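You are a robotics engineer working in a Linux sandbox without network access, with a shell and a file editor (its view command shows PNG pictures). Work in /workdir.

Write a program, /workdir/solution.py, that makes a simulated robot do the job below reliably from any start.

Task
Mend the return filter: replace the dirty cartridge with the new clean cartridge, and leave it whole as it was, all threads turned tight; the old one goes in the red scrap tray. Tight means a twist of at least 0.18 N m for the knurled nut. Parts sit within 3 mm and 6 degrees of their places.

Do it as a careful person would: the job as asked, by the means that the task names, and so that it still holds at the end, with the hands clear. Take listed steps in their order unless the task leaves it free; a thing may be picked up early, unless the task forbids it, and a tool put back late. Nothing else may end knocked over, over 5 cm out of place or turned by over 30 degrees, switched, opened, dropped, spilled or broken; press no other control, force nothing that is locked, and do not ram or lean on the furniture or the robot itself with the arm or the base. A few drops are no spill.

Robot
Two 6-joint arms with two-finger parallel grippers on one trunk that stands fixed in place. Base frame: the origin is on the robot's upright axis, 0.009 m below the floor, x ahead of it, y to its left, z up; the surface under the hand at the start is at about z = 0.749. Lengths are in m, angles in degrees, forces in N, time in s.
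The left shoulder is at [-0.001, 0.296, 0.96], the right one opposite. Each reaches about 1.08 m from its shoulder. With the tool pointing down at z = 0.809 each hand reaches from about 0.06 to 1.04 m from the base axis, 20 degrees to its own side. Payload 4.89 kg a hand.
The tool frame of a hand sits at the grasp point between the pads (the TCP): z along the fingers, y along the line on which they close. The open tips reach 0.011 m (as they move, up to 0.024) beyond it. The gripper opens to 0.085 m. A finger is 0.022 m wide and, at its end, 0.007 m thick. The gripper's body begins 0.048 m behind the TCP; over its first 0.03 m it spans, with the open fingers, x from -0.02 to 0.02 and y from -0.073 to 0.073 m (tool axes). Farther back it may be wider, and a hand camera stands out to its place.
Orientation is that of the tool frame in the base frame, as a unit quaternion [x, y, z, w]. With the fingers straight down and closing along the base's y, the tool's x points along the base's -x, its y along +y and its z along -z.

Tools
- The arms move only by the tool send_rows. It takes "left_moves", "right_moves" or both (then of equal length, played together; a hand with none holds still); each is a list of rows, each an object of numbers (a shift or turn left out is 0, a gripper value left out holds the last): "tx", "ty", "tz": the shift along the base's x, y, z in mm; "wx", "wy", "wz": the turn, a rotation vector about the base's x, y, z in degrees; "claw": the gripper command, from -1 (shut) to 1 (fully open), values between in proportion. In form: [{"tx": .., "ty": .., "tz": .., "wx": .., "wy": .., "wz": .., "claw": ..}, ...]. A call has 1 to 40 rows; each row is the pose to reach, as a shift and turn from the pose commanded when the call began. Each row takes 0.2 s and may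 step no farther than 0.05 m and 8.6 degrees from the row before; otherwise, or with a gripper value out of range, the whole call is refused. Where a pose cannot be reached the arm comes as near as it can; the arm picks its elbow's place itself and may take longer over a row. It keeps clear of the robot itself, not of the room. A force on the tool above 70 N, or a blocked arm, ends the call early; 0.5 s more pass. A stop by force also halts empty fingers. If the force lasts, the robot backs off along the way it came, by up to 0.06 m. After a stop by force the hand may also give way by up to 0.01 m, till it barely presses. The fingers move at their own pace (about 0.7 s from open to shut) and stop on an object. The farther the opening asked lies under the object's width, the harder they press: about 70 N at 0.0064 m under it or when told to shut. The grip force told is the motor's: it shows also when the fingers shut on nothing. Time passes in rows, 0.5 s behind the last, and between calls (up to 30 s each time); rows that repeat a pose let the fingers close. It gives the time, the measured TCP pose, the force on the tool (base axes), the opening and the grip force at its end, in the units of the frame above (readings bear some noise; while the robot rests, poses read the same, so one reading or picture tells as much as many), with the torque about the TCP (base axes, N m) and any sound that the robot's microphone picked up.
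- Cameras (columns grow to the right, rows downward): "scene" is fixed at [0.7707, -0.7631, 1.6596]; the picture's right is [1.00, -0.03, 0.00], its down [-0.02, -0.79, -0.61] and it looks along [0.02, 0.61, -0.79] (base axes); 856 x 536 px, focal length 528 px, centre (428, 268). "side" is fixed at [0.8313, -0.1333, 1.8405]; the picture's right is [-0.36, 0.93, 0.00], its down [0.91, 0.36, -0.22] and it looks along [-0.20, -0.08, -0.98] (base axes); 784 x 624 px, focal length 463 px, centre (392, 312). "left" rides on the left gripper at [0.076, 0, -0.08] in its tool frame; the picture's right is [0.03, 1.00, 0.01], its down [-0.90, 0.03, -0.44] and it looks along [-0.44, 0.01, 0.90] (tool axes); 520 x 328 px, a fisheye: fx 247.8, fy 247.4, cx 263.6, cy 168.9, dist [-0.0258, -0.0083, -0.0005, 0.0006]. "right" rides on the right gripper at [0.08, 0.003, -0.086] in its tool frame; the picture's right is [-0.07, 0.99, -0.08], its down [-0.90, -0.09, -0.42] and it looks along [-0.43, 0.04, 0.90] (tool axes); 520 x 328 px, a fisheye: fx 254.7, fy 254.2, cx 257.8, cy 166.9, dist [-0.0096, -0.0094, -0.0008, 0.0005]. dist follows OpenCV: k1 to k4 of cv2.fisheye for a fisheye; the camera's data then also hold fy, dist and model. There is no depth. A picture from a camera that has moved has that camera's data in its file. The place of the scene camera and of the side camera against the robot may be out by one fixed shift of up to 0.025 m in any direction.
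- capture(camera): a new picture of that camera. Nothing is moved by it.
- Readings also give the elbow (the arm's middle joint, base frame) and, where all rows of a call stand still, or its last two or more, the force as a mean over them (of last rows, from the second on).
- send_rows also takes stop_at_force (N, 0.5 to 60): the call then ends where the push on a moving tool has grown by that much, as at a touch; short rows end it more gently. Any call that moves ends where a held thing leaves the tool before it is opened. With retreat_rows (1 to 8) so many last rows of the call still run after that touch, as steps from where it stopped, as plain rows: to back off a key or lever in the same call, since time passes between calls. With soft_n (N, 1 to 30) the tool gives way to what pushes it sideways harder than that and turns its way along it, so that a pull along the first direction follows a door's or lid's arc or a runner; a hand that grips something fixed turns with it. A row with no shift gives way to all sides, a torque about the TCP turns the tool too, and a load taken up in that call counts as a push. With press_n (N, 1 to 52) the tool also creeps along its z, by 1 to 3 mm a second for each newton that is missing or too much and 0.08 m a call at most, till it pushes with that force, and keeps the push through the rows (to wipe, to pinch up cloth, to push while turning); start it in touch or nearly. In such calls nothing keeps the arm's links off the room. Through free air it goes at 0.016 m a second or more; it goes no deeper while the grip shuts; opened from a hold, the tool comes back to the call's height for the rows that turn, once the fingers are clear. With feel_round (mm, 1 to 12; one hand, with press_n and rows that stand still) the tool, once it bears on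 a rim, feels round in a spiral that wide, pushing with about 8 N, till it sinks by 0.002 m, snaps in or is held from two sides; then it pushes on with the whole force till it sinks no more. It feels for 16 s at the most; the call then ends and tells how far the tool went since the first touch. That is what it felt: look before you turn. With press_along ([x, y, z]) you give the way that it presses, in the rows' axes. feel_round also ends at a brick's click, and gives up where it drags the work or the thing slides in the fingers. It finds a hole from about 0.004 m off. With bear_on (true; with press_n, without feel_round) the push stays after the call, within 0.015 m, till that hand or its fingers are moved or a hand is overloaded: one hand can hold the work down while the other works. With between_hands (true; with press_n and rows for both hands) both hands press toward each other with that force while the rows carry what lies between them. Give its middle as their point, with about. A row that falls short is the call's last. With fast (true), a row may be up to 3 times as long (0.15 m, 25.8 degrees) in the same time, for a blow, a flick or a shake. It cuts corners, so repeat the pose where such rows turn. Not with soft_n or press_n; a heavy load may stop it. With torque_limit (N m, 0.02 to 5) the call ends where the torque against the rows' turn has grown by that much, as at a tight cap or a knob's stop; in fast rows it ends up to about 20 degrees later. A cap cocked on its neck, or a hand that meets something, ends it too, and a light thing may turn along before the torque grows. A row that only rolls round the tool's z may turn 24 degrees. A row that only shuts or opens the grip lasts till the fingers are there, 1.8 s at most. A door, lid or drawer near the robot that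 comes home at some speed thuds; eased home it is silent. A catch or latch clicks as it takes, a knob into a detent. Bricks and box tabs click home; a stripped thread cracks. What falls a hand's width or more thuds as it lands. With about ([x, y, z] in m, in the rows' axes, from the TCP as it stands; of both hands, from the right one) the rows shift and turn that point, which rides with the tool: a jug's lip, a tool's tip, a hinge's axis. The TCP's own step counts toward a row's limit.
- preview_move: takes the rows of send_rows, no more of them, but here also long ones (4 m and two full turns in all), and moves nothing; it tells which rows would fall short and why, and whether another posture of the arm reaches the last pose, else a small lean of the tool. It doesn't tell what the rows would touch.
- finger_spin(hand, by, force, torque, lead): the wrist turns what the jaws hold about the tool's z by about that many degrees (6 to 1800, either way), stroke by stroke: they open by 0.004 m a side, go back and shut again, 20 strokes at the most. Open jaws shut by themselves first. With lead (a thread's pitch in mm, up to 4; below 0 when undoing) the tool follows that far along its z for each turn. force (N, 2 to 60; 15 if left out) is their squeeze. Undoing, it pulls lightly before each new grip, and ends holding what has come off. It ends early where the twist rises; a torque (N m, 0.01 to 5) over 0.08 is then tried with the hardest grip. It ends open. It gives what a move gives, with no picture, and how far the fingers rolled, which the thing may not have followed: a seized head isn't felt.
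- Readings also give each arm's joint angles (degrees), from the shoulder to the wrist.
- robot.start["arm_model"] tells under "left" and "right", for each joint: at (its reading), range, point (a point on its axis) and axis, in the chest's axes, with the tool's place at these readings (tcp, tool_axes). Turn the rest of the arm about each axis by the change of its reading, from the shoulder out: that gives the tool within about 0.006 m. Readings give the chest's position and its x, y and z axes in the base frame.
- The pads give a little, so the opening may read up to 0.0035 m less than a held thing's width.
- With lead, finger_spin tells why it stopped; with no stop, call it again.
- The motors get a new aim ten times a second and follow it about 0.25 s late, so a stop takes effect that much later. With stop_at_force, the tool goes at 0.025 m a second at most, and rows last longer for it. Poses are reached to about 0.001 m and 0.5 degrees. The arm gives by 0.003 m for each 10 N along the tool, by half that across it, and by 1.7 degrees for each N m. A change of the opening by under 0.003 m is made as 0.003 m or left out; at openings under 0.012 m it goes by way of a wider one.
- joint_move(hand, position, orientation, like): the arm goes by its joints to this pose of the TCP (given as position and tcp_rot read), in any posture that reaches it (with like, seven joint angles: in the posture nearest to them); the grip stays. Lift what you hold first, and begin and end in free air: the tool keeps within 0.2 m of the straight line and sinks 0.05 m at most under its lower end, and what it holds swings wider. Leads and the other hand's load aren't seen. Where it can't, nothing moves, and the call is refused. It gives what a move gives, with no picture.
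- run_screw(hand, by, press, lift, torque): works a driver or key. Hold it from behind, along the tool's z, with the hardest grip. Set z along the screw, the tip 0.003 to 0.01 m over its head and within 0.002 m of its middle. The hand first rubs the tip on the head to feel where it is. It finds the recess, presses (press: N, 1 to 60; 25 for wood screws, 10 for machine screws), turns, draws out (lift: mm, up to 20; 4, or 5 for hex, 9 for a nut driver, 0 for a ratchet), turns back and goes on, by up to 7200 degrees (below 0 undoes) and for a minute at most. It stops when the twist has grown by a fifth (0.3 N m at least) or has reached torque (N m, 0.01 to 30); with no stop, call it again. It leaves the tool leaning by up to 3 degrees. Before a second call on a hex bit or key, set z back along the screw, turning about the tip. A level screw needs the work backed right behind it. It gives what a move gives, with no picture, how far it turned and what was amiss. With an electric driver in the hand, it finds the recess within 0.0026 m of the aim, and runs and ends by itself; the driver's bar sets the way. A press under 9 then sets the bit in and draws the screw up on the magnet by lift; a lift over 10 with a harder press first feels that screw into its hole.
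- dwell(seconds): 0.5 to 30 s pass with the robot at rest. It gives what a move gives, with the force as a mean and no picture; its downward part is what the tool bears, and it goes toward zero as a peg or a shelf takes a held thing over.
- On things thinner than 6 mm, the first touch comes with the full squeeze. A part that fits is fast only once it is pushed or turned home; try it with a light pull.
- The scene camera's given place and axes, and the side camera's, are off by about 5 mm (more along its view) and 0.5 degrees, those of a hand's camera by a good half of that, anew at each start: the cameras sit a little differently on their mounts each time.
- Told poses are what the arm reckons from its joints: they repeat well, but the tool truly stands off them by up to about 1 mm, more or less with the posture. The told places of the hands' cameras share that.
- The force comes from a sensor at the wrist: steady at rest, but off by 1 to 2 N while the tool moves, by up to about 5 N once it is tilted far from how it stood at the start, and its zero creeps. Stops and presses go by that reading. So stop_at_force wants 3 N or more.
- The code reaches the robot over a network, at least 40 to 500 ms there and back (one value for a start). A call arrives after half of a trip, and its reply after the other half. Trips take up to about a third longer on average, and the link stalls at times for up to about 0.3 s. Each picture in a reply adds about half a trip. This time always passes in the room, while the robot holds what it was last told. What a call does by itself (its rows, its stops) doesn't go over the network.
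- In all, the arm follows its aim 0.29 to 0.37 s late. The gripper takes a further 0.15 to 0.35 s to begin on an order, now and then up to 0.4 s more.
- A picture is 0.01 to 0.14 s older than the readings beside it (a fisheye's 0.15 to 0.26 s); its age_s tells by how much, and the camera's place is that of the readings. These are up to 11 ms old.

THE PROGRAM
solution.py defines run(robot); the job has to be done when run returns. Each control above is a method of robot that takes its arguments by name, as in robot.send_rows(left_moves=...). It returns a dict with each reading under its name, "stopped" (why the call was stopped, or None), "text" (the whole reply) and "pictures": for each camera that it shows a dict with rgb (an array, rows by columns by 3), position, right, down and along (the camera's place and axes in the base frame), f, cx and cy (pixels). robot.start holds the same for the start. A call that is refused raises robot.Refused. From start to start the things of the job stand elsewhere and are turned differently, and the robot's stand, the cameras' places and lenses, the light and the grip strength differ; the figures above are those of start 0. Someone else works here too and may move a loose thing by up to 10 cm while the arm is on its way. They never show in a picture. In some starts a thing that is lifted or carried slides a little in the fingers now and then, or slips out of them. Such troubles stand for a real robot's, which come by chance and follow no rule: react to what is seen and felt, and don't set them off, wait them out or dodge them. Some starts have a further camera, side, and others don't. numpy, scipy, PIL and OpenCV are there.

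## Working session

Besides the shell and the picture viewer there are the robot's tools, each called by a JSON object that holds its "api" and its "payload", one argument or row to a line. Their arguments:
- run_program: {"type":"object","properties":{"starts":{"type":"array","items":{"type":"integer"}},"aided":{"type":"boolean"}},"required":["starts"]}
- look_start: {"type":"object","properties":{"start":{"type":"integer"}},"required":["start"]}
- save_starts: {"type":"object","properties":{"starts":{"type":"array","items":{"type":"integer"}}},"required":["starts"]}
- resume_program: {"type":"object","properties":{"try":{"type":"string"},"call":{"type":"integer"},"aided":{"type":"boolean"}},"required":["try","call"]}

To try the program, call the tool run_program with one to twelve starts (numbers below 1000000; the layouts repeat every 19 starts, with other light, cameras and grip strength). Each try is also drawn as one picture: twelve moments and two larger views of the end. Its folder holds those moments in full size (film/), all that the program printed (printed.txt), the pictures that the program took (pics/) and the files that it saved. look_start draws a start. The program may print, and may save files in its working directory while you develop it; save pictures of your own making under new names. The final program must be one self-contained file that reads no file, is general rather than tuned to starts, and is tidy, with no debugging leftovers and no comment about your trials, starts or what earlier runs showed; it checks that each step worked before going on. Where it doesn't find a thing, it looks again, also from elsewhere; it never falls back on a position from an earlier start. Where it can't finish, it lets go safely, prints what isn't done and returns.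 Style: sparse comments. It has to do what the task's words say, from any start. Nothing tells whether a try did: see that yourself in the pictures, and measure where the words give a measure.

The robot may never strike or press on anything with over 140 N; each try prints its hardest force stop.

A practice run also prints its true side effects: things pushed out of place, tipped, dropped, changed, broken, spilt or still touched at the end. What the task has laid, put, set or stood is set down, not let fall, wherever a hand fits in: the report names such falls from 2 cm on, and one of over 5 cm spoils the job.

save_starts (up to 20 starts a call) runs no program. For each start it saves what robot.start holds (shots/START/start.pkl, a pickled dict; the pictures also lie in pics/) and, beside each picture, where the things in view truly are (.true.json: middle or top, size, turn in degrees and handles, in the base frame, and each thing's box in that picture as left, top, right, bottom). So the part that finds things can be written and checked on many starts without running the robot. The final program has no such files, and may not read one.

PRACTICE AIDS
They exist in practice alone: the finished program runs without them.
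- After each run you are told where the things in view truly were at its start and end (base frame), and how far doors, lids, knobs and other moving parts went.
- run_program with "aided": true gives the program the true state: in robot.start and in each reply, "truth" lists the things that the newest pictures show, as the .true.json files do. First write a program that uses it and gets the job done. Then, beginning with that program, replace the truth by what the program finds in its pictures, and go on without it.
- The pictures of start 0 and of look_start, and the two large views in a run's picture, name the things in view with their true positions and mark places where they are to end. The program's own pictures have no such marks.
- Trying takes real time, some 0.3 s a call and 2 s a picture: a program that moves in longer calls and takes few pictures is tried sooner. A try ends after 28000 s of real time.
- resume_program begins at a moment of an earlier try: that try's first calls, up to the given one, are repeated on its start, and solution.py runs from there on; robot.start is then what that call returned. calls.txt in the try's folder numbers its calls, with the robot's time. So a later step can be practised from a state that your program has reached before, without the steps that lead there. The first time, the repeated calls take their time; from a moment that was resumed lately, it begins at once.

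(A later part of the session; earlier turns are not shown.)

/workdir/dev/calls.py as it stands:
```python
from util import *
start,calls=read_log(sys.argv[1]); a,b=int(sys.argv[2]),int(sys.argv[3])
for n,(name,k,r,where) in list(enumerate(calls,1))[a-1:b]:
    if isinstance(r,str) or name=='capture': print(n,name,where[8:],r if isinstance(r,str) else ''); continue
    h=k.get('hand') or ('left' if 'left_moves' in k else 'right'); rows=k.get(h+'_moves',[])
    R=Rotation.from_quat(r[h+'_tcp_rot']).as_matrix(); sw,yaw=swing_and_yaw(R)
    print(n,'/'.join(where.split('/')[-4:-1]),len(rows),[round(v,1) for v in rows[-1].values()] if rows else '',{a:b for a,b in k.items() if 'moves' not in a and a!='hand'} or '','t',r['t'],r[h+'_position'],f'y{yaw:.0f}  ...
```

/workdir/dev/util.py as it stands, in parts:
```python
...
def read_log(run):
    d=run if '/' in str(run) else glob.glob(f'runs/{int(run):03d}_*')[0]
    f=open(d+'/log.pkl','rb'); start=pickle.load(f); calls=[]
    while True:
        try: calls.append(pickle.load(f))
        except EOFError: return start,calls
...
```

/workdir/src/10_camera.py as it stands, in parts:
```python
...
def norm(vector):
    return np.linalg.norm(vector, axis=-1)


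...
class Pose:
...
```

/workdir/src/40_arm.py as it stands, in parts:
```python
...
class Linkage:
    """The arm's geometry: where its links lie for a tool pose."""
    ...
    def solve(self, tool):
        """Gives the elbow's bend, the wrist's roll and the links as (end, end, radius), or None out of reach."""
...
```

```bash
cd /workdir; cat src/70_job.py; cat dev/dbg.py dev/hook.py dev/drop.py; cat dev/d.sh dev/rg.sh
```

```text
TIGHT, SQUEEZE = 0.33, 25


class Job:
    def __init__(self, hand):
        self.hand, self.arm, self.scene = hand, hand.arm, hand.scene
        self.scrapped = False

    def attempt(self, step, part, views=()):
        """Repeats a step after a setback, first emptying the hand and finding what has gone astray."""
        for _ in range(10):
            dbg_state(self, step, part)  #dbg
            try:
                if self.hand.held:
                    self.hand.park()
                for thing in self.scene.things:
                    if thing.missing:
                        self.hand.find(thing, views)
                return step(self, part)
            except Setback as setback:
                dbg("SETBACK", setback)  #dbg
                print(f"Trying again: {setback}.")
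        raise Failed(f"too many setbacks with the {part.name}")

    def spin_nut(self, nut, heights, **options):
        """Spins a nut until that stops by itself, each round from a set height; gives the reason and the hold."""
        grip, width = self.hand.choose_grip(nut, (0,)), self.hand.measures(nut)[0]
        if grip is None:
            raise Failed(f"the hand cannot get at the {nut.name}")
        hold = self.hand.reach_round(nut, grip, width)
        for height in heights:
            lift = (nut.pose * grip).p[2] + height * MM - self.arm.tool.p[2]
            if abs(lift) > MM:
                self.arm.send([self.arm.row(Z * lift)] * 2)
            why = self.arm.spin(force=SQUEEZE, **options)
            if "come off" in why or "torque asked" in why or self.arm.opening < width / 2:
                break
        return why, hold

    def unscrew(self, nut):
        if not nut.seated:
            return
        why, hold = self.spin_nut(nut, (0, 1.5, 3, 3, 3, 3), by=-1800, lead=-PITCH)
        if "come off" not in why:
            self.hand.let_go(nut)
            raise nut.lost("did not come off")
        width = self.hand.measures(nut)[0]
        self.hand.take(nut, hold, width - 2.5 * MM, width + 2.5 * MM)
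        self.hand.park()
        self.hand.regard(nut)

    def lay_aside(self, part):
        on_filter = gap(part.solid, self.scene.housing.solid) < 0.03 and part.middle[2] > self.scene.board.z + 0.045
        if part.seated or on_filter:
            self.hand.pick(part)
            self.hand.park()
            self.hand.regard(part)

    def tray_places(self, part, hold):
        """Poses of the part in the tray that the arm reaches with this hold, each with its cost."""
        tray, places = self.scene.tray, []
        play = np.r_[self.scene.tray_half - part.shape.radius - 0.02, 0]
        for x, y, yaw in product((0, -1, 1), (0, -1, 1), range(0, 360, 15)):
            pose = Pose(tray.pose([x, y, 0] * play + Z * TRAY_FLOOR * MM), turn(Z, yaw))
            tool = pose * hold.inverse()
            if self.arm.linkage.reaches(tool.shifted(Z * 0.05), 10):
                places.append((self.hand.risk(tool) + 0.004 * np.hypot(x, y), pose))
        return cheapest_first(places)

    def scrap(self, part):
        hand, tray, costs = self.hand, self.scene.tray, {}
        if self.scrapped and self.scene.in_tray(part):
            return
        for lean in range(-45, 46, 5):
            for cost, _ in self.tray_places(part, hand.top_grip(part, 0, lean).inverse())[:1]:
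                costs[lean] = cost + 0.0002 * abs(lean)
        if not costs:
            raise Failed("the tray is out of reach")
        try:
            hand.pick(part, sorted(costs, key=costs.get))
        except Failed:
            if self.scene.in_tray(part) and not hand.held:
                return
            raise
        places = self.tray_places(part, hand.hold)
        if not places:
            raise Setback("the tray cannot be reached with this hold")
        hand.expect(tray, hand.hover(places[0][1], 0.04))
        hand.set_down(places[0][1])
        self.scrapped = True
        view = hand.look_at(tray.pose.p, 0.2)
        hand.expect(part, view)
        hand.expect(tray, view)
        if not self.scene.in_tray(part):
            raise Setback(f"the {part.name} is not in the tray")

    def seat_yaw(self, part, yaws, roll=0.0):
        """Of the yaws at which the held part may go on its seat, the one that rolls the wrist nearest to `roll`."""
        def misfit(yaw):
            posture = self.arm.linkage.solve(self.hand.tool_for(self.scene.seat(part).turned(yaw)))
            return abs(posture[1] - roll) if posture else np.inf

        return min(yaws, key=misfit)

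    def fit(self, part):
        if not part.seated:
            self.hand.pick(part)
            self.hand.insert(self.seat_yaw(part, range(0, 360, 15)) if part.kind == "cartridge" else 0.0)
            part.seated = True
            self.hand.let_go(part)
        self.hand.regard(part)

    def start_thread(self, nut):
        """Turns the held nut onto its stud and tries it with a light pull."""
        arm = self.arm
        hanging = arm.force[2]
        self.hand.insert(self.seat_yaw(nut, range(0, 360, 10), 80))
        self.hand.check(arm.send([arm.row(spin=-Z * angle) for angle in range(0, 221, 10)], press_n=4))
        for _ in range(7):
            arm.send([arm.row(Z * 1.5 * MM)] * 3)
            dbg("pull", arm.tool.p, hanging - arm.force[2])  #dbg
            self.hand.check()
            if hanging - arm.force[2] > 3:
                arm.send([arm.row(-Z * 1.5 * MM)] * 2)
                nut.seated = True
                return self.hand.let_go(nut)
        self.hand.move(arm.tool.shifted(Z * 0.01))
        raise Setback(f"the {nut.name} did not catch its thread")

    def screw_on(self, nut):
        if not nut.seated:
            self.hand.pick(nut, (0,))
            self.start_thread(nut)
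        why, _ = self.spin_nut(nut, (3, 1, 0, 0, 0, 0), by=1800, lead=PITCH, torque=TIGHT)
        self.hand.move(self.arm.tool.backed(0.05))
        self.hand.regard(nut)
        if "torque asked" not in why:
            raise Setback(f"the {nut.name} did not get tight")
        if nut.rise > 4.5 * MM:
            self.unscrew(nut)
            raise Setback(f"the {nut.name} jammed above its seat")


STEPS = [(Job.unscrew, "near nut"), (Job.unscrew, "far nut"), (Job.lay_aside, "cover"), (Job.lay_aside, "bypass valve"),
         (Job.scrap, "dirty cartridge"), (Job.fit, "clean cartridge"), (Job.fit, "bypass valve"), (Job.fit, "cover"),
         (Job.screw_on, "near nut"), (Job.screw_on, "far nut")]


def stand_clear(hand):
    """Puts down whatever is still held and lifts the hand away."""
    with suppress(Failed, Setback):
        if hand.held:
            hand.park()
    with suppress(Setback):
        if hand.held:
            hand.arm.feel(Z * (hand.scene.board.z - hand.arm.tool.p[2]))
            hand.let_go(hand.held)
        hand.arm.move(Pose(at_height(hand.arm.tool.p, hand.scene.board.z + 0.3), hand.arm.tool.R))


def run(robot):
    hand, steps = None, list(STEPS)
    try:
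        arm, scene, views = get_ready(robot)
        hand = Hand(arm, scene)
        job = Job(hand)
        dbg_job(job)  #dbg
        while steps:
            step, name = steps[0]
            dbg("=====", step.__name__, name)  #dbg
            job.attempt(step, scene[name], views)
            steps, views = steps[1:], ()
    except (Failed, Setback) as why:
        undone = ", ".join(f"{step.__name__.replace('_', ' ')} the {name}" for step, name in steps)
        print(f"Stopped: {why}. Not done: {undone}.")
    if hand:
        stand_clear(hand)


class _S:
    n, truth, job, quiet = 0, None, None, False


def _fmt(x):
    if isinstance(x, (float, np.floating)): return f"{x:.4g}"
    if isinstance(x, np.ndarray): return "[" + " ".join(f"{v:.4f}" if np.abs(x).max() < 1.3 and abs(x[-1]) > 0.7 and len(x) == 3 and x[0] > 0.3 else f"{v:.2g}" for v in x) + "]"
    if isinstance(x, dict): return " ".join(f"{k}:{v}" for k, v in x.items())
    return str(x)


def dbg(*a):
    if not _S.quiet: print(f"#{_S.n}", *map(_fmt, a), file=_S.out, flush=True)


def dbg_job(job):
    _S.job = job


def dbg_state(job, step, part):
    if _S.out.name != "dbg.txt": return
    import pickle
    s, h = job.scene, job.hand
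    pk = lambda p: p and (p.p, p.R)
    if not hasattr(_S, "board"):
        _S.board = 1
        pickle.dump(vars(s.board), open("board.pkl", "wb"))
    pickle.dump(dict(hand=job.arm.hand, mount=job.arm.mount, gains=job.arm.gains, size=s.size, step=(step.__name__, part.name),
                     things={t.name: (pk(t.pose), t.seated, t.missing) for t in s.things}, linkage=vars(job.arm.linkage),
                     tray=s.tray.shape and s.tray.shape.prisms[0][0], held=h.held and h.held.name, hold=pk(h.hold)),
                open(f"state{_S.n}.pkl", "wb"))


def dbg_reply(arm, options):
    r = arm.reading
    s = r["stopped"] or ""
    if "by" in options or s and "changed by as much" not in s:
        dbg("   reply t", r["t"], options, arm.tool.p, "w", arm.opening, "F", r[arm.hand + "_ft_force"], s)
    extra = [l for l in r["text"].split("\n") if l and not l.startswith(("left", "right", "chest", "t:", "stops so", "stopped in row", "truth"))]
    if extra and "by" not in options: dbg("   text", str(extra)[:300])


def dbg_pose(tag, thing, pose, *more):
    m = pose(thing.shape.middle)
    key = "knurled nut" if thing.kind == "nut" else thing.name
    near = [t for t in _S.truth or [] if key in t["name"] and "centre" in t]
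    note = ""
    if near:
        t = min(near, key=lambda t: norm(t["centre"] - m))
        note = f"| err {np.round((m - t['centre']) / MM, 1)} true yaw {t['yaw']} tilt {t['tilt']}"
    dbg(tag, thing.name, m, f"yaw {pose.yaw:.1f} tilt {pose.tilt:.0f}", *more, note)


_S.out = open("dbg.txt", "w")


def dbg_restore(d, n):
    import pickle
    st = pickle.load(open(f"{d}/state{n}.pkl", "rb"))
    board = Board.__new__(Board); vars(board).update(pickle.load(open(f"/tmp/board_{d[5:]}.pkl" if "013_" in d else f"{d}/board.pkl", "rb")))
    scene = Scene(board, Pose(*st["things"]["filter bowl"][0]), st["size"])
    if st["tray"] is not None: scene.tray.shape = tray_shape(*st["tray"].max(0) * 2000)
    for t in scene.things:
        p, t.seated, t.missing = st["things"][t.name]; t.pose = p and Pose(*p)
    return st, scene


import pickle as _pickle, sys as _sys, time as _time, traceback as _tb
np.set_printoptions(precision=4, suppress=True, linewidth=200)


class _Recorder:
    def __init__(self, robot):
        self._robot, self.start, self.Refused = robot, robot.start, robot.Refused
        self._file, self._n = open("log.pkl", "wb"), 0
        _pickle.dump(robot.start, self._file)

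    def __getattr__(self, name):
        def call(**options):
            self._n += 1
            where = "/".join(f.name for f in _tb.extract_stack()[:-1] if f.filename == call.__code__.co_filename)
            try:
                reply = getattr(self._robot, name)(**options)
            except self.Refused as why:
                print(f"#{self._n} REFUSED {where} {why}")
                _pickle.dump((name, options, str(why), where), self._file)
                raise
            kept = dict(reply)
            _S.n, _S.truth = self._n, reply.get("truth") or _S.truth
            kept["pictures"] = {k: dict(p, rgb=cv2.imencode(".png", p["rgb"])[1]) for k, p in reply.get("pictures", {}).items()}
            _pickle.dump((name, options, kept, where), self._file)
            self._file.flush()
            return reply
        return call


_run = run


def run(robot):
    try:
        _run(_Recorder(robot))
    finally:
        print("cpu", _time.process_time())


# dev only: lets go of the held part in mid carry, to exercise the recovery
_DROP = dict(p=0.55, most=7, kinds=("nut", "valve", "cover", "cartridge"))
_send = Arm.send


def _dropping_send(self, rows, **options):
    job = _S.job
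    part = job and job.hand.held
    if part and len(rows) > 7 and any(f.name == "travel" for f in _tb.extract_stack()):
        if not hasattr(_S, "rng"):
            _S.rng, _S.dropped = np.random.default_rng(int(job.scene.size * 1e7)), set()
        key = (part.name, [f.name for f in _tb.extract_stack() if f.name in vars(Job)][:2][-1])
        if key not in _S.dropped and len(_S.dropped) < _DROP["most"] and part.kind in _DROP["kinds"] and _S.rng.random() < _DROP["p"]:
            _S.dropped.add(key)
            k = int(_S.rng.integers(0, len(rows) - 4))
            claw = 2 * (self.opening + 0.012) / FULL_OPEN - 1
            dbg("DROP", part.name, k, len(rows))
            _send(self, rows[:k] + [dict(r, claw=claw) for r in rows[k:k + 4]])
            _send(self, [self.row(opening=0)] * 3)
            return "dropped"
    return _send(self, rows, **options)


Arm.send = _dropping_send
# d.sh RUN_startN from to : compact dbg
awk -v a=$2 -v b=$3 '{n=substr($1,2)+0} n>=a&&n<=b' /workdir/runs/$1/dbg.txt | grep -v "plausible1 filter bowl" | sed -E 's/\(array\(\[ *([-0-9]+)[^,]*, *([-0-9]+)[^)]*\), *([-0-9]+)[^)]*\)/(\1,\2;\3)/; s/plausible/pl/; s/ true yaw/ T/; s/stopped in row.*hand\)//; s/; the commanded.*//' | cut -c1-${4:-170}
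# regrasp summary
for r in "$@"; do echo "== $r"; grep -E "regrasp|take|lowered|plausible3|SETBACK|DROP|round" /workdir/runs/$r/dbg.txt | awk '/regrasp/{on=1; printf "\n%s rg %.0f>%s", $1,$3,$4; next} on&&/ round /{printf " risk%s",$NF} on&&/ take /{for(i=3;i<=NF;i++) if($i+0>0||$i=="0"){printf " %s w%.1f",$(i-1),$i*1000; break}} on&&/lowered/{match($0,/\[[^]]*\]/); printf " low%s risk%s",substr($0,RSTART,RLENGTH),$NF} on&&/DROP/{printf " DROP"} on&&/SETBACK/{printf " SETBACK"} on&&/plausible3/{match($0,/tilt [0-9]+ [0-9.]+/); printf " -> %s true %s",substr($0,RSTART,RLENGTH),$NF; on=0}'; echo; done
```

```bash
cd /workdir; ls runs/016_start29 runs/016_start29/film; cat runs/016_start29/printed.txt | cut -c1-300 | tail -30; grep -E "risk" runs/016_start29/dbg.txt | cut -c1-160; cat dev/moved.py dev/util.py
```

```text
runs/016_start29:
board.pkl
calls.txt
dbg.txt
film
film.png
log.pkl
pics
printed.txt
solution.py
state100.pkl
state133.pkl
state153.pkl
state165.pkl
state175.pkl
state190.pkl
state200.pkl
state225.pkl
state233.pkl
state25.pkl
state362.pkl
state372.pkl
state450.pkl
state459.pkl
state512.pkl
state522.pkl
state578.pkl

runs/016_start29/film:
00_0s.png
01_38s.png
02_83s.png
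03_126s.png
04_185s.png
05_450s.png
06_629s.png
07_912s.png
08_1252s.png
09_1543s.png
10_1821s.png
11_2065s.png
Trying again: the near nut slipped out of the fingers.
Trying again: the cover slipped out of the fingers.
Trying again: the dirty cartridge slipped out of the fingers.
Trying again: the clean cartridge slipped out of the fingers.
Trying again: the bypass valve slipped out of the fingers.
Trying again: the cover slipped out of the fingers.
Trying again: the near nut slipped out of the fingers.
cpu 65.753505135
#92 round near nut [0.2 -0.35 -0.15] (array([-0., -0.,  0.]), -42.60600329696735) risk 0.006
#138 round far nut [0.13 0.12 0.046] (array([-0., -0.,  0.]), -42.32139590897779) risk 0.006
#150 lowered far nut [0.11 -0.14 0.26] (array([ 0.,  0., -0.]), 149.51025415226093) risk 0.006
#160 round cover [0.14 0.62 -0.66] (array([-0., -0.,  0.]), -42.40448003457477) risk 0
#180 round bypass valve [-0.31 -0.31 -0.17] (array([-0., -0.,  0.]), -41.70266796995887) risk 0.001
#187 lowered bypass valve [0.21 0.51 -0.35] (array([-0., -0.,  0.]), -41.47438211853633) risk 0.01
#195 round dirty cartridge [0.017 0.23 0.049] (array([-30.1351, -33.4197,   0.    ]), -42.04147608841526) risk 0.02
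#215 round dirty cartridge [-0.88 -0.2 0.18] (array([ -7.0396, -44.446 ,   0.    ]), -9.000000000000002) risk 0.028
#221 lowered dirty cartridge [0.22 0.12 0.5] (array([-38.9711, -22.5   ,   0.    ]), -59.99999999999999) risk 0.021
#229 round clean cartridge [-0.64 0.024 0.16] (array([-0., -0.,  0.]), -45.000000000000014) risk 0.029
#349 round clean cartridge [0.21 -0.39 -0.091] (array([-0.0136, -0.2561,  0.    ]), -42.972509743227185) risk 0
#359 lowered clean cartridge [0.25 -0.61 0.4] (array([ 0., -0.,  0.]), 2.64656926593979) risk 0.01
#368 round bypass valve [-0.45 0.25 -0.42] (array([-0., -0.,  0.]), -41.98110545494366) risk 0.01
#392 round bypass valve [0.44 -0.17 0.32] (array([ 8.9968,  0.2392, -0.    ]), -88.47682387402703) risk 0.015
#399 lowered bypass valve [0.59 -0.33 -0.2] (array([-32.7111, -19.3387,   0.    ]), -59.40855606464223) risk 0.015
#418 round bypass valve [0.41 0.57 -0.22] (array([21.6714, 10.6948, -0.    ]), -63.73375519958755) risk 0.019
#424 lowered bypass valve [0.38 0.58 0.57] (array([-26.8226, -13.0606,   0.    ]), -64.03740049710183) risk 0.013
#440 round bypass valve [-0.3 0.066 -0.22] (array([-0., -0.,  0.]), -28.489718165801175) risk 0.01
#447 lowered bypass valve [-0.24 0.03 0.45] (array([-0.,  0.,  0.]), -102.06544689650921) risk 0.001
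#455 round cover [0.26 0.019 -0.39] (array([-0., -0.,  0.]), -42.42476233127079) risk 0
#481 round cover [0.15 -0.31 -0.15] (array([  5.7156, -29.0418,   0.    ]), 11.133871856919495) risk 0.019
#487 lowered cover [0.13 0.39 -0.5] (array([49.1345, 42.5535, -0.    ]), -49.10545667436427) risk 0.019
#503 round cover [0.37 -0.12 0.31] (array([-0., -0.,  0.]), -26.40480649448774) risk 0
#509 lowered cover [0.095 -0.068 0.23] (array([ 0., -0.,  0.]), 77.8419426359097) risk 0
#517 round near nut [0.051 0.13 -0.62] (array([-0., -0.,  0.]), -82.00000000000003) risk 0.015
#550 round near nut [-0.17 -0.24 0.38] (array([-0., -0.,  0.]), -88.0) risk 0.015
#559 lowered near nut [-0.29 -0.13 0.48] (array([ 0., -0.,  0.]), 87.8745589609739) risk 0.003
#571 round near nut [-0.32 0.15 -0.85] (array([ 0.,  0., -0.]), 137.8699373632503) risk 0.006
#583 round far nut [-0.037 -0.012 0.11] (array([-0., -0.,  0.]), -45.48974584773907) risk 0.005
#593 lowered far nut [-0.47 -0.14 1.3] (array([ 0., -0.,  0.]), 83.09410298863263) risk 0.003
#604 round far nut [-0.099 -0.11 -0.15] (array([-0.,  0.,  0.]), -147.53777818254994) risk 0.006
from util import *
# things that changed place between two pictures while not near the hand in either
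for d in sys.argv[1:]:
    start,calls=read_log(d); last={}; tool=None; h=None
    for n,(name,k,r,where) in enumerate(calls,1):
        if isinstance(r,str): continue
        if name=='capture': h=k['camera']
        elif h in('left','right'): tool=np.array(r[h+'_position']); w=r[h+'_gripper_width']
        if name!='capture' or tool is None: continue
        for t in r.get('truth') or []:
            c=t.get('centre') or t.get('top')
            if c is None or not any(k in t['name'] for k in ('cartridge','valve','cover','bowl','tray','leaflet')): continue
            key=t['name']+str('centre' in t); c=np.array(c); held='hover' in where and norm(c-tool)<0.07
            if key in last and norm(c-last[key][0])>0.006 and not held and not last[key][2]:
                print(d[5:],t['name'],'#',last[key][1],'->',n,last[key][0],c,'tilt',t.get('tilt'),where.split('/')[-4:-1])
            last[key]=(c,n,held)
import glob,pickle,os
os.chdir('/workdir')
for f in sorted(glob.glob('src/*.py')): exec(compile(open(f).read(),f,'exec'))
np.set_printoptions(precision=4,suppress=True,linewidth=170)
FIX0=np.load('dev/fix0.npy')[6:]
def load(f,mount=FIX0):
    d=pickle.load(open(f,'rb')); v=View(d['pic'],np.ones(3),Pose(d['p'],Rotation.from_quat(d['q']).as_matrix()),mount); v.w=d['w']; return v
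def overlay(v,items,size=440,pad=1.25):
    pts=np.concatenate([v.project(p(s.edges(p,v,[i for i in items if i[1] is not p])[0])) for s,p in items])
    lo,hi=pts.min(0),pts.max(0); c=(lo+hi)/2; k=size/((hi-lo).max()*pad)
    M=np.array([[k,0,size/2-k*c[0]],[0,k,size/2-k*c[1]]])
    im=cv2.warpAffine((255*(v.rgb/255)**0.7),M,(size,size),flags=cv2.INTER_CUBIC).clip(0,255).astype(np.uint8)[...,::-1].copy()
    for q in pts: cv2.circle(im,tuple(np.round((q*k+M[:,2])*8).astype(int).tolist()),7,(255,255,0),-1,cv2.LINE_AA,3)
    return im
def sheet(ims,cols,out='pics/z.png'):
    ims=list(ims)+[ims[0]*0]*(-len(ims)%cols)
    cv2.imwrite(out,np.vstack([np.hstack(ims[i:i+cols]) for i in range(0,len(ims),cols)]))
def read_log(run):
    d=run if '/' in str(run) else glob.glob(f'runs/{int(run):03d}_*')[0]
    f=open(d+'/log.pkl','rb'); start=pickle.load(f); calls=[]
    while True:
        try: calls.append(pickle.load(f))
        except EOFError: return start,calls
def unpack_reply(r):
    return dict(r,pictures={k:dict(p,rgb=cv2.imdecode(p['rgb'],1)) for k,p in r['pictures'].items()})
class Diverged(BaseException): pass
class Replay:
    class Refused(Exception): pass
    def __init__(s,run,stop=None): s.start,s.calls=read_log(run); s.n=0; s.stop=stop or len(s.calls); s.truth=s.start.get('truth')
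    def __getattr__(s,name):
        def call(**k):
            if s.n>=s.stop or s.calls[s.n][0]!=name: raise Diverged(f'{s.n} {name}')
            r=s.calls[s.n][2]; s.n+=1
            if isinstance(r,str): raise s.Refused(r)
            _S.n=s.n; _S.truth=r.get("truth") or _S.truth
            return unpack_reply(r)
        return call
def log_views(run,mount=np.zeros(6)):
    start,calls=read_log(run); last=start; out=[]
    for n,(name,k,r,where) in enumerate(calls,1):
        if isinstance(r,str): continue
        if name!='capture': last=r; continue
        h=k['camera']
        if h not in('left','right'): continue
        t=Pose(last[h+'_position'],Rotation.from_quat(last[h+'_tcp_rot']).as_matrix()); w=last[h+'_gripper_width']
        v=View(unpack_reply(r)['pictures'][h],white_balance(start['pictures'][h]),t,mount,[(hand_shape(w,False),t)])
        v.n,v.where,v.truth,v.w=n,where,r.get('truth'),w; out.append(v)
    return start,out
def raw(v,scale=1):
    im=cv2.resize(v.rgb.clip(0,255).astype(np.uint8)[...,::-1],None,fx=scale,fy=scale,interpolation=cv2.INTER_AREA).copy()
    cv2.putText(im,f"{getattr(v,'n','')} {getattr(v,'where','')[-40:]}",(4,14),0,0.4,(0,255,255),1); return im
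import sys
exec(open('dev/dbg.py').read().replace('open("dbg.txt", "w")','sys.stdout'))
def replay(d,stop=None,quiet=False):
    r=Replay(d,stop); _S.quiet=quiet
    try: run(r)
    except Diverged as e: print('diverged',e)
    _S.quiet=False
    return _S.job
```

```bash
cd /workdir; cat > dev/cl.py <<'EOF'
from util import *
d=sys.argv[1]; key=sys.argv[2]
start,calls=read_log(d); last=None
for n,(name,k,r,where) in enumerate(calls,1):
    if isinstance(r,str): continue
    for t in r.get('truth') or []:
        if key in t['name']:
            c=np.array(t.get('centre') or t.get('top'))
            if last is None or norm(c-last[0])>0.002: print(last and last[1],'->',n,c,t.get('tilt'),t.get('size'),where[-50:])
            if name=='capture' or last is None: last=(c,n)
            else: last=(c,last[1])
EOF
cd dev; python3 cl.py runs/016_start29 degreaser
```

```text
None -> 1 [ 0.758 -0.525  0.878] 0 [0.111, 0.058, 0.27] /get_ready/withdraw/move/_dropping_send/send/order
244 -> 245 [ 0.8   -0.527  0.885] 17 [0.111, 0.058, 0.27] look_at/travel/move/move/_dropping_send/send/order
244 -> 246 [ 0.825 -0.384  0.77 ] 91 [0.111, 0.058, 0.27] look_at/travel/move/move/_dropping_send/send/order
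```

View /workdir/runs/016_start29/film.png

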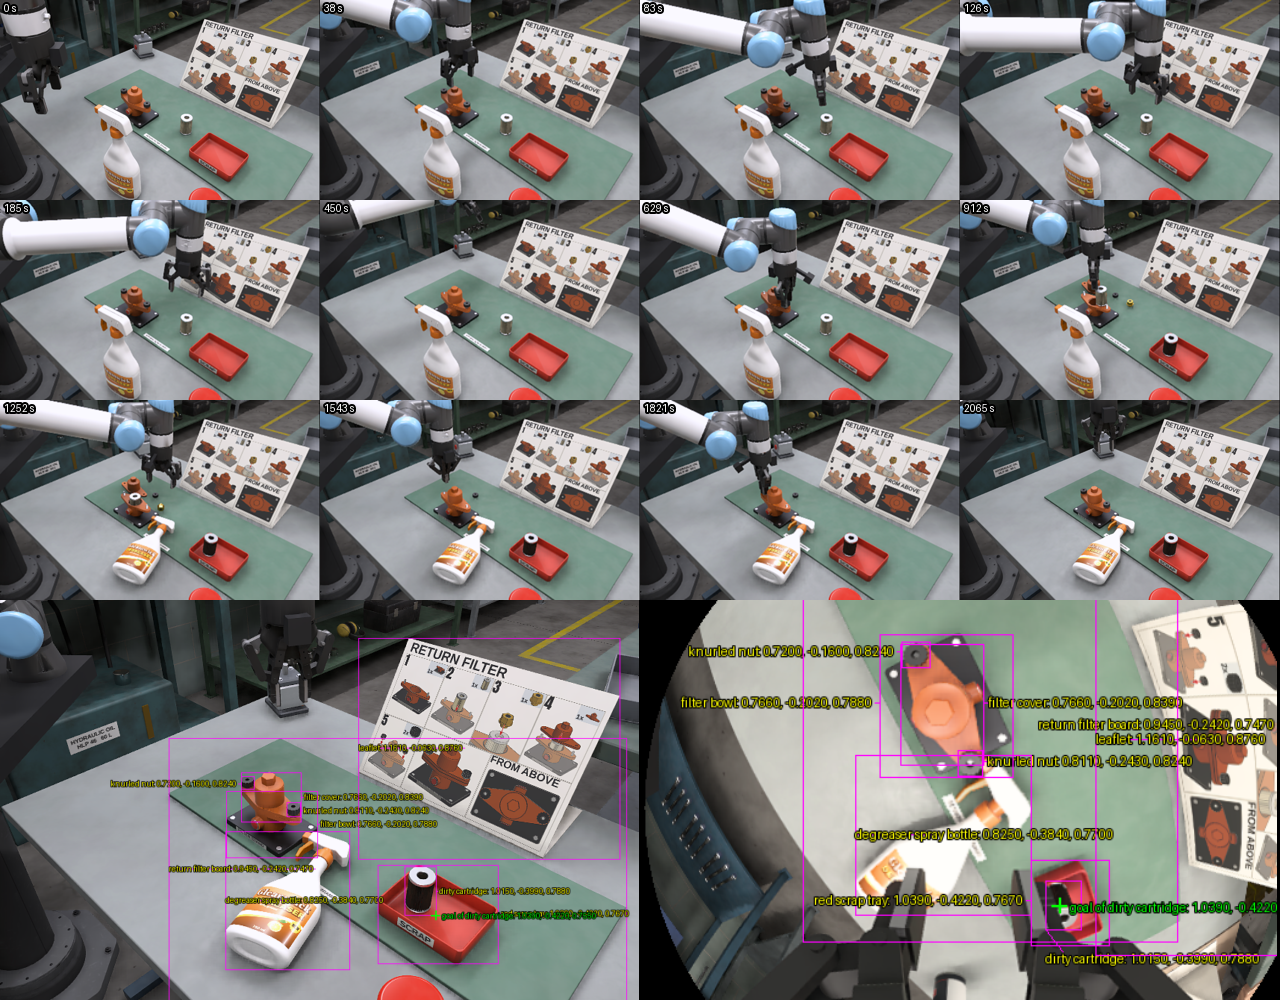

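```bash
cd /workdir; bash dev/d.sh 016_start29 229 349 150 | head -90; cd dev; python3 calls.py runs/016_start29 236 262
```

```text
#229 round clean cartridge [-0.64 0.024 0.16] (-0,-0;-45) risk 0.029
#230 take clean cartridge 0.0407 0.03802 0.04302 [-0.00064 -6.1e-35 0.069]
#231 DROP clean cartridge 19 24
#233 SETBACK the clean cartridge slipped out of the fingers
#240 rise 0.5463
#240 pl3 clean cartridge [0.7677 -0.2028 0.8004] yaw -42.0 tilt 0 0.1688 [0.42 0.0063] | err [-20.3   7.2 -40.6] T 8.0 tilt 0
#249 fits 90:0.22 90:0.22 90:0.20 0:0.18
#249 free clean cartridge [0.7656 -0.4678 0.7643] yaw -114.8 tilt 97 0.2581 | err [ -22.4 -257.8  -76.7] T 8.0 tilt 0
#249 pl3 clean cartridge [0.7635 -0.4670 0.7630] yaw 65.1 tilt 90 0.2246 [0.27 0] | err [ -24.5 -257.   -78. ] T 8.0 tilt 0
#256 fits 0:0.57 90:0.25 90:0.20 90:0.17
#256 free clean cartridge [0.7887 -0.2093 0.8411] yaw 3.7 tilt 1 0.5794 | err [0.7 0.7 0.1] T 8.0 tilt 0
#256 pl3 clean cartridge [0.7886 -0.2093 0.8405] yaw 0.0 tilt 0 0.5657 [0.43 0.00098] | err [ 0.6  0.7 -0.5] T 8.0 tilt 0
#263 fits 0:0.23 90:0.19 90:0.19 90:0.18 0:0.17 0:0.12
#263 free clean cartridge [0.7889 -0.2094 0.8408] yaw 0.0 tilt 0 0.5937 | err [ 0.9  0.6 -0.2] T 8.0 tilt 0
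#263 pl3 clean cartridge [0.7889 -0.2094 0.8408] yaw 0.0 tilt 0 0.5937 [0.48 0.0002] | err [ 0.9  0.6 -0.2] T 8.0 tilt 0
#270 fits 90:0.35 90:0.31 90:0.30 0:0.24 0:0.22 0:0.21
#270 free clean cartridge [0.7917 -0.2114 0.7853] yaw -2.0 tilt 8 0.4118 | err [  3.7  -1.4 -55.7] T 8.0 tilt 0
#270 pl3 clean cartridge [0.8301 -0.3030 0.7710] yaw -44.0 tilt 90 0.346 [0.33 0.19] | err [ 42.1 -93.  -70. ] T 8.0 tilt 0
#280 fits 90:0.34 90:0.33 90:0.30 0:0.23
#280 free clean cartridge [0.8333 -0.3041 0.7713] yaw -40.7 tilt 92 0.334 | err [ 45.3 -94.1 -69.7] T 8.0 tilt 0
#280 pl3 clean cartridge [0.8334 -0.3041 0.7710] yaw -40.5 tilt 90 0.3372 [0.32 0.21] | err [ 45.4 -94.1 -70. ] T 8.0 tilt 0
#287 fits 90:0.29 90:0.28 90:0.28 0:0.19
#287 free clean cartridge [0.8266 -0.3118 0.7688] yaw 139.1 tilt 82 0.4058 | err [  38.6 -101.8  -72.2] T 8.0 tilt 0
#287 pl3 clean cartridge [0.8266 -0.3118 0.7688] yaw 139.1 tilt 82 0.4058 [0.28 0.29] | err [  38.6 -101.8  -72.2] T 8.0 tilt 0
#294 fits 90:0.13 90:0.13 90:0.13 0:0.07
#294 free clean cartridge [0.4779 0.1177 0.7192] yaw -133.2 tilt 90 0.1748 | err [-310.1  327.7 -121.8] T 8.0 tilt 0
#294 pl3 clean cartridge [0.4869 0.1228 0.7630] yaw 48.3 tilt 90 0.1262 [0.044 0] | err [-301.1  332.8  -78. ] T 8.0 tilt 0
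#303 fits 90:0.36 90:0.36 90:0.32 0:0.22
#303 free clean cartridge [0.8327 -0.3045 0.7717] yaw -41.7 tilt 87 0.3746 | err [ 44.7 -94.5 -69.3] T 8.0 tilt 0
#303 pl3 clean cartridge [0.8330 -0.3047 0.7710] yaw 139.6 tilt 90 0.3597 [0.31 0.22] | err [ 45.  -94.7 -70. ] T 8.0 tilt 0
#312 fits 90:0.25 90:0.24 0:0.23 90:0.22
#312 free clean cartridge [0.8507 -0.3049 0.7664] yaw 54.0 tilt 89 0.306 | err [ 62.7 -94.9 -74.6] T 8.0 tilt 0
#312 pl3 clean cartridge [0.8513 -0.3015 0.7710] yaw -117.5 tilt 90 0.2485 [0.43 0.17] | err [ 63.3 -91.5 -70. ] T 8.0 tilt 0
#319 fits 90:0.35 90:0.35 90:0.27 0:0.21
#319 free clean cartridge [0.8334 -0.3042 0.7697] yaw -39.8 tilt 91 0.3506 | err [ 45.4 -94.2 -71.3] T 8.0 tilt 0
#319 pl3 clean cartridge [0.8335 -0.3042 0.7710] yaw -39.9 tilt 90 0.3485 [0.32 0.2] | err [ 45.5 -94.2 -70. ] T 8.0 tilt 0
#326 fits 90:0.14 0:0.12 90:0.11 90:0.11
#326 free clean cartridge [1.0054 -0.0477 0.7658] yaw 117.8 tilt 90 0.1579 | err [217.4 162.3 -75.2] T 8.0 tilt 0
#326 pl3 clean cartridge [1.0041 -0.0471 0.7630] yaw 112.4 tilt 90 0.1364 [0.19 0.1] | err [216.1 162.9 -78. ] T 8.0 tilt 0
#336 fits 90:0.31 90:0.31 90:0.30 0:0.30
#336 free clean cartridge [0.7541 -0.4601 0.7650] yaw 153.1 tilt 107 0.3654 | err [ -33.9 -250.1  -76. ] T 8.0 tilt 0
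#336 pl3 clean cartridge [0.7552 -0.4584 0.7630] yaw 155.6 tilt 90 0.3105 [0.38 0] | err [ -32.8 -248.4  -78. ] T 8.0 tilt 0
#345 fits 90:0.36 90:0.35 90:0.28 0:0.22
#345 free clean cartridge [0.8305 -0.3066 0.7720] yaw -41.1 tilt 85 0.3531 | err [ 42.5 -96.6 -69. ] T 8.0 tilt 0
#345 pl3 clean cartridge [0.8317 -0.3058 0.7710] yaw 139.0 tilt 90 0.3562 [0.32 0.22] | err [ 43.7 -95.8 -70. ] T 8.0 tilt 0
#347 pl1 clean cartridge [0.7890 -0.2090 0.8408] yaw 47.0 tilt 0 0.619 [0.42 0] | err [ 1.   1.  -0.2] T 8.0 tilt 0
#349 round clean cartridge [0.21 -0.39 -0.091] (-0,-0;-42) risk 0
236 move/_dropping_send/send 22 [-0.1, 0.2, 0.0, -0.0, -0.0, 165.0, 1.0]  t 923.9 [0.7676, -0.202, 0.8772] y62 s0.3 w 0.0847 F [0.0, 0.1, 0.4] 
237 move/_dropping_send/send 8 [-0.0, 0.1, 0.0, 0.0, 0.0, 55.0, 1.0]  t 926.2 [0.7676, -0.2022, 0.8772] y117 s0.3 w 0.0847 F [0.3, 0.1, 0.6] 
238 capture attempt/find/close_views/look_at/look 
239 move/_dropping_send/send 16 [0.0, -0.1, 0.5, -0.4, -0.0, -110.0, 1.0]  t 930.2 [0.7677, -0.2024, 0.8777] y7 s0.3 w 0.0847 F [0.7, 0.0, 0.1] 
240 capture attempt/find/close_views/look_at/look 
241 move/_dropping_send/send 8 [3.5, -1.7, 173.2, 0.2, -0.2, -0.3, 1.0]  t 932.8 [0.7709, -0.2035, 1.0514] y6 s0.3 w 0.0847 F [0.3, -0.2, 0.1] 
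242 capture attempt/find/leads/look_at/look 
243 move/_dropping_send/send 19 [-18.5, -252.2, -38.3, 0.0, -0.3, -130.5, 1.0]  t 937.4 [0.7524, -0.4561, 1.013] y-124 s0.0 w 0.0847 F [0.0, 0.4, 0.6] 
244 capture attempt/find/close_views/look_at/look 
245 move/_dropping_send/send 22 [-0.0, 0.3, 0.1, -0.0, -0.0, 164.9, 1.0]  t 942.7 [0.7519, -0.456, 1.0132] y41 s0.4 w 0.0847 F [-0.8, 0.7, 0.2] 
246 move/_dropping_send/send 8 [-0.0, 0.1, 0.0, 0.0, 0.0, 55.0, 1.0]  t 945.0 [0.7527, -0.4558, 1.0129] y96 s0.4 w 0.0847 F [-0.4, 0.1, 0.2] 
247 capture attempt/find/close_views/look_at/look 
248 move/_dropping_send/send 16 [-0.3, 0.1, 0.2, -0.4, 0.2, -109.9, 1.0]  t 949.0 [0.7518, -0.4555, 1.0128] y-14 s0.1 w 0.0847 F [-0.4, 0.0, 0.2] 
249 capture attempt/find/close_views/look_at/look 
250 move/_dropping_send/send 14 [19.4, 251.4, -99.7, -0.1, -0.1, -89.4, 1.0]  t 953.6 [0.7716, -0.2041, 0.9136] y-104 s0.1 w 0.0847 F [0.4, -0.1, 0.1] 
251 capture attempt/find/close_views/look_at/look 
252 move/_dropping_send/send 22 [-0.3, 0.0, -0.3, 0.2, 0.1, 165.1, 1.0]  t 958.8 [0.771, -0.2044, 0.9131] y61 s0.2 w 0.0847 F [-0.3, -0.1, 0.1] 
253 move/_dropping_send/send 8 [-0.1, 0.0, -0.1, 0.0, -0.0, 55.0, 1.0]  t 961.1 [0.7711, -0.2045, 0.9133] y116 s0.1 w 0.0847 F [0.4, -0.2, -0.2] 
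254 capture attempt/find/close_views/look_at/look 
255 move/_dropping_send/send 16 [0.1, 0.4, -0.2, 0.0, -0.1, -110.0, 1.0]  t 965.2 [0.7711, -0.204, 0.9129] y7 s0.3 w 0.0847 F [0.7, -0.3, 0.4] 
256 capture attempt/find/close_views/look_at/look 
257 move/_dropping_send/send 16 [26.6, 35.1, -12.0, -0.1, -0.3, -107.6, 1.0]  t 970.3 [0.7975, -0.1687, 0.9009] y-101 s0.3 w 0.0847 F [-0.2, -0.5, 0.4] 
258 capture attempt/find/close_views/look_at/look 
259 move/_dropping_send/send 22 [0.2, -0.1, 0.0, -0.4, 0.5, 165.0, 1.0]  t 975.5 [0.7978, -0.1689, 0.9012] y64 s0.3 w 0.0847 F [0.0, -0.6, -0.2] 
260 move/_dropping_send/send 8 [0.1, -0.0, 0.0, 0.0, 0.1, 55.0, 1.0]  t 977.8 [0.7978, -0.169, 0.9013] y119 s0.3 w 0.0847 F [0.4, 0.1, -0.5] 
261 capture attempt/find/close_views/look_at/look 
262 move/_dropping_send/send 16 [-0.1, 0.1, -0.4, 0.2, 0.3, -109.9, 1.0]  t 981.9 [0.7979, -0.1688, 0.901] y9 s0.3 w 0.0847 F [0.6, -0.1, 0.0] 
```

```bash
cd /workdir; for r in 13 15 16 23 30 26 17; do echo "== $r"; grep -B3 -E "SETBACK" runs/016_start$r/dbg.txt | grep -B3 -E "SETBACK.*(not where|did not|could not|in the way|stopped)" | grep -v "^--" | grep -v "plausible1 filter bowl" | sed -E 's/\(array\(\[ *([-0-9]+)[^,]*, *([-0-9]+)[^)]*\), *([-0-9]+)[^)]*\)/(\1,\2;\3)/; s/plausible/pl/; s/ true yaw/ T/' | cut -c1-170; done
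```

```text
== 13
#280 ===== screw_on near nut
#280 regrasp 180 90
#283 pl1 near nut [0.7264 -0.1347 0.7584] yaw 0.0 tilt 180 0.4184 [0.78 0.054] | err [ 4.4  0.3 -0.6] T -67.0 tilt 180
#283 SETBACK the near nut is not where it should be
== 15
#272 ===== screw_on near nut
#272 regrasp 90 0
#274 pl1 near nut [0.7129 -0.0340 0.7624] yaw 171.0 tilt 90 0.7919 [0.53 0.47] | err [0.9 0.  0.4] T -11.0 tilt 90
#274 SETBACK the near nut is not where it should be
#318 pl3 near nut [0.7164 -0.0164 0.7624] yaw 173.9 tilt 90 0.7297 [0.7 0.22] | err [0.4 0.6 0.4] T -7.0 tilt 90
#318 regrasp 90 0
#320 pl1 near nut [0.7169 -0.0171 0.7624] yaw 174.2 tilt 90 0.7825 [0.55 0.45] | err [ 0.9 -0.1  0.4] T -7.0 tilt 90
#320 SETBACK the near nut is not where it should be
== 16
#320 pl1 cover [0.7321 -0.0387 0.7744] yaw -36.2 tilt 0 0.8106 [0.96 0] | err [-0.9  0.3  0.4] T -36.0 tilt 0
#323 round cover [0.42 -0.26 0.17] (-0,-0;-36) risk 0
#324 take cover 0 0.02031 0.02531 [0.00042 0 0.075]
#326 SETBACK the cover did not come between the fingers
#348 pl1 cover [0.7294 -0.1631 0.8325] yaw -45.3 tilt 0 0.7805 [0.97 0] | err [ 0.4 -0.1 -0.5] T -45.0 tilt 0
#348 ===== screw_on near nut
#350 pl1 near nut [0.6806 0.0071 0.7519] yaw 164.5 tilt 0 0 [0 1] | err [-140.4   81.1    0.9] T 82.0 tilt 0
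#350 SETBACK the near nut is not where it should be
== 23
#210 free clean cartridge [0.8882 0.1229 0.7764] yaw 3.1 tilt 0 0.7415 | err [ 0.2 -0.1  0.4] T 4.0 tilt 0
#210 pl3 clean cartridge [0.8882 0.1229 0.7765] yaw 0.0 tilt 0 0.738 [0.37 0.0085] | err [ 0.2 -0.1  0.5] T 4.0 tilt 0
#212 pl1 clean cartridge [0.8846 0.1250 0.7765] yaw -3.0 tilt 0 0.05618 [0.0041 0.95] | err [56.6  1.   0.5] T 3.0 tilt 0
#212 SETBACK the clean cartridge is not where it should be
#356 ===== screw_on near nut
#356 regrasp 180 90
#358 pl1 near nut [0.6009 0.0998 0.7508] yaw 0.0 tilt 180 0.7342 [0.44 0.41] | err [-0.1  0.8  0.8] T -112.0 tilt 180
#358 SETBACK the near nut is not where it should be
#484 ===== screw_on far nut
#484 regrasp 180 90
#487 pl1 far nut [0.8267 0.1829 0.7508] yaw 0.0 tilt 180 0.7466 [0.35 0.5] | err [-0.3 -0.1  0.8] T -36.0 tilt 180
#487 SETBACK the far nut is not where it should be
== 30
#478 pl1 near nut [0.6523 -0.2116 0.8250] yaw 3.1 tilt 0 0.8142 [0.83 0] | err [ 0.3  0.4 -1. ] T -153.0 tilt 0
#478 ===== screw_on far nut
#480 pl1 far nut [0.7912 -0.0718 0.7571] yaw 153.8 tilt 0 0.05034 [0 1] | err [-12.8 -23.8   0.1] T -3.0 tilt 0
#480 SETBACK the far nut is not where it should be
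#543    text ['the right forearm leant on something, up to 38 N', 'hardest press of base, trunk or arm so far: 38 N']
#543 round far nut [-3 1.5 3.9] (-20,-57;160) risk 0.003
#544    text ['the right forearm leant on something, up to 37 N', 'hardest press of base, trunk or arm so far: 38 N']
#544 SETBACK the far nut could not be reached round
#566    text ['the right forearm leant on something, up to 79 N', 'hardest press of base, trunk or arm so far: 78 N']
#566 lowered far nut [2.1 -0.32 16] (-20,-57;160) risk 0.004
#567    text ['hardest press of base, trunk or arm so far: 78 N']
#567 SETBACK something is in the way of the far nut
== 26
== 17
#151 pl3 dirty cartridge [0.7645 0.0584 0.7654] yaw 30.2 tilt 90 0.6018 [0.82 0.068] | err [-0.5 -0.6 -0.6] T -150.0 tilt 90
#151 regrasp 90 0
#153 pl1 dirty cartridge [0.7650 0.0584 0.7654] yaw 30.4 tilt 90 0.5906 [0.37 0.55] | err [-0.  -0.6 -0.6] T -150.0 tilt 90
#153 SETBACK the dirty cartridge is not where it should be
```

```bash
cd /workdir; bash dev/d.sh 016_start30 530 600 170 | head -40; cd dev; cat > t21.py <<'EOF'
from util import *
d='runs/016_start30'
start,calls=read_log(d); L=Linkage(start,'right')
print({k:v for k,v in vars(L).items()})
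for n in (540,541,542,543,544,565,566):
    name,k,r,where=calls[n-1]
    if name=='capture': continue
    t=Pose(r['right_position'],Rotation.from_quat(r['right_tcp_rot']).as_matrix())
    print(n,where[-30:],t.p,r['right_joint angles'],r['right_elbow'],[l for l in r['text'].split('\n') if 'lean' in l])
    if n in(543,566):
        for l in L.solve(t)[2]: print('   ',l)
for t in start['truth']: print(t['name'],t.get('centre'),t.get('top'),t.get('size'))
EOF
python3 t21.py; grep -l "leant" ../runs/01[3-6]*/dbg.txt
```

```text
#539 fits 90:0.79 90:0.78 90:0.59 45:0.50 45:0.50 45:0.49 0:0.47 180:0.45
#539 free far nut [0.8070 -0.0770 0.7611] yaw -109.0 tilt 90 0.7888 | err [-0.   0.  -0.9] T -109.0 tilt 90
#539 pl3 far nut [0.8069 -0.0770 0.7613] yaw -108.9 tilt 90 0.7853 [0.75 0.16] | err [-0.1  0.  -0.7] T -109.0 tilt 90
#539 regrasp 90 0
#541 pl1 far nut [0.8071 -0.0774 0.7613] yaw -109.3 tilt 90 0.8599 [0.77 0.22] | err [ 0.1 -0.4 -0.7] T -109.0 tilt 90
#543    text ['the right forearm leant on something, up to 38 N', 'hardest press of base, trunk or arm so far: 38 N']
#543 round far nut [-3 1.5 3.9] (-20,-57;160) risk 0.003
#544    text ['the right forearm leant on something, up to 37 N', 'hardest press of base, trunk or arm so far: 38 N']
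#544 SETBACK the far nut could not be reached round
#545    text ['hardest press of base, trunk or arm so far: 38 N']
#546    text ['hardest press of base, trunk or arm so far: 38 N']
#548    text ['hardest press of base, trunk or arm so far: 38 N']
#550    text ['hardest press of base, trunk or arm so far: 38 N']
#551    text ['hardest press of base, trunk or arm so far: 38 N']
#553    text ['hardest press of base, trunk or arm so far: 38 N']
#554 fits 90:0.77 90:0.77 90:0.60 45:0.48 0:0.47 45:0.46 45:0.46 180:0.43
#554 free far nut [0.8071 -0.0770 0.7612] yaw -109.3 tilt 91 0.776 | err [ 0.1 -0.  -0.8] T -109.0 tilt 90
#554 pl3 far nut [0.8070 -0.0770 0.7613] yaw -109.3 tilt 90 0.771 [0.75 0.15] | err [-0.  -0.  -0.7] T -109.0 tilt 90
#554 regrasp 90 0
#555    text ['hardest press of base, trunk or arm so far: 38 N']
#556 pl1 far nut [0.8074 -0.0770 0.7613] yaw -109.9 tilt 90 0.804 [0.5 0.5] | err [ 0.4  0.  -0.7] T -109.0 tilt 90
#557    text ['hardest press of base, trunk or arm so far: 38 N']
#558    text ['hardest press of base, trunk or arm so far: 38 N']
#559    text ['hardest press of base, trunk or arm so far: 38 N']
#559 round far nut [-0.11 -0.27 0.19] (-9,-27;-19) risk 0
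#560    text ['hardest press of base, trunk or arm so far: 38 N']
#560 take far nut 0.0257 0.01275 0.03351 [-0.013 -2.5e-17 0.024]
#561    text ['hardest press of base, trunk or arm so far: 38 N']
#562    text ['hardest press of base, trunk or arm so far: 38 N']
#563    text ['hardest press of base, trunk or arm so far: 38 N']
#564 held far nut [0.8065 -0.0786 0.7762] yaw 70.6 tilt 0 0.7191 0.751 [-0.14 -0.00017 0.078] | err [ 0.5  0.4 -0.8] T 31.0 tilt 1
#565    text ['hardest press of base, trunk or arm so far: 38 N']
#566    reply t 1715 stop_at_force:4 [0.7950 -0.0737 0.7882] w 0.0257 F [-2.0, 0.1, 1.9] : the arm was blocked (forearm on something outside)
#566    text ['the right forearm leant on something, up to 79 N', 'hardest press of base, trunk or arm so far: 78 N']
#566 lowered far nut [2.1 -0.32 16] (-20,-57;160) risk 0.004
#567    text ['hardest press of base, trunk or arm so far: 78 N']
#567 SETBACK something is in the way of the far nut
#568    text ['hardest press of base, trunk or arm so far: 78 N']
#569    text ['hardest press of base, trunk or arm so far: 78 N']
#570    text ['hardest press of base, trunk or arm so far: 78 N']
{'base': array([ 0.06  , -0.4202,  0.9602]), 'upper_side': np.float64(0.13796927999999994), 'fore_side': np.float64(0.00696819999999996), 'wrist_side': np.float64(0.13397959999999998), 'upper': np.float64(0.42499258410756285), 'fore': np.float64(0.3920873488200474), 'knuckle': np.float64(0.10000946000000005), 'hand': np.float64(0.24204143841604564)}
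540 move/_dropping_send/send/order [ 0.7467 -0.0559  0.7962] [29.8, 60.0, 0.0, 88.4, 198.2, 131.1, -151.0] [0.3759, -0.231, 1.1719] []
542 move/_dropping_send/send/order [ 0.7725 -0.0653  0.7822] [28.1, 62.9, 0.0, 84.6, 197.7, 130.1, -152.0] [0.3901, -0.236, 1.1543] []
543 feel/_dropping_send/send/order [ 0.7875 -0.069   0.7764] [27.1, 64.6, 0.0, 82.0, 197.6, 129.3, -152.8] [0.3989, -0.239, 1.1431] ['the right forearm leant on something, up to 38 N']
    (array([-0.003 , -0.2974,  0.9602]), array([ 0.3382, -0.1224,  1.1434]), 0.055)
    (array([ 0.3291, -0.1046,  1.1434]), array([ 0.4103, -0.263 ,  1.1434]), 0.06)
    (array([ 0.398 , -0.239 ,  1.1434]), array([ 0.5899, -0.1406,  0.8159]), 0.042)
    (array([ 0.599 , -0.1583,  0.8159]), array([ 0.532 , -0.0275,  0.8159]), 0.044)
    (array([ 0.518 , -0.0347,  0.7965]), array([0.5878, 0.0011, 0.8938]), 0.044)
    (array([0.5878, 0.0011, 0.8938]), array([ 0.7132, -0.0429,  0.8201]), 0.044)
544 move/_dropping_send/send/order [ 0.7476 -0.0572  0.7967] [29.7, 60.0, 0.0, 88.3, 197.9, 131.3, -150.6] [0.376, -0.2309, 1.172] ['the right forearm leant on something, up to 37 N']
565 move/_dropping_send/send/order [ 0.7935 -0.0734  0.7843] [26.5, 63.5, 0.0, 82.2, 196.5, 128.7, -153.0] [0.397, -0.2441, 1.15] []
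566 feel/_dropping_send/send/order [ 0.795  -0.0737  0.7882] [26.5, 63.4, 0.0, 82.0, 196.9, 128.8, -153.0] [0.397, -0.2441, 1.15] ['the right forearm leant on something, up to 79 N']
    (array([-0.0015, -0.2967,  0.9602]), array([ 0.3388, -0.1273,  1.1503]), 0.055)
    (array([ 0.3299, -0.1094,  1.1503]), array([ 0.4092, -0.2687,  1.1503]), 0.06)
    (array([ 0.3972, -0.2445,  1.1503]), array([ 0.596 , -0.1455,  0.8272]), 0.042)
    (array([ 0.605 , -0.1634,  0.8272]), array([ 0.5394, -0.0318,  0.8272]), 0.044)
    (array([ 0.5255, -0.0388,  0.8076]), array([ 0.5951, -0.0041,  0.9055]), 0.044)
    (array([ 0.5951, -0.0041,  0.9055]), array([ 0.7207, -0.0478,  0.8318]), 0.044)
clean cartridge [0.914, -0.148, 0.783] None [0.043, 0.043, 0.069]
filter cover [0.717, -0.209, 0.842] None [0.158, 0.063, 0.064]
knurled nut [0.652, -0.212, 0.828] None [0.026, 0.026, 0.017]
knurled nut [0.782, -0.205, 0.826] None [0.026, 0.026, 0.017]
red scrap tray None [1.066, -0.169, 0.753] [0.134, 0.1]
spray can [0.467, -0.453, 0.84] None [0.066, 0.066, 0.199]
filter bowl [0.717, -0.209, 0.788] None [0.158, 0.108, 0.078]
../runs/016_start30/dbg.txt
```

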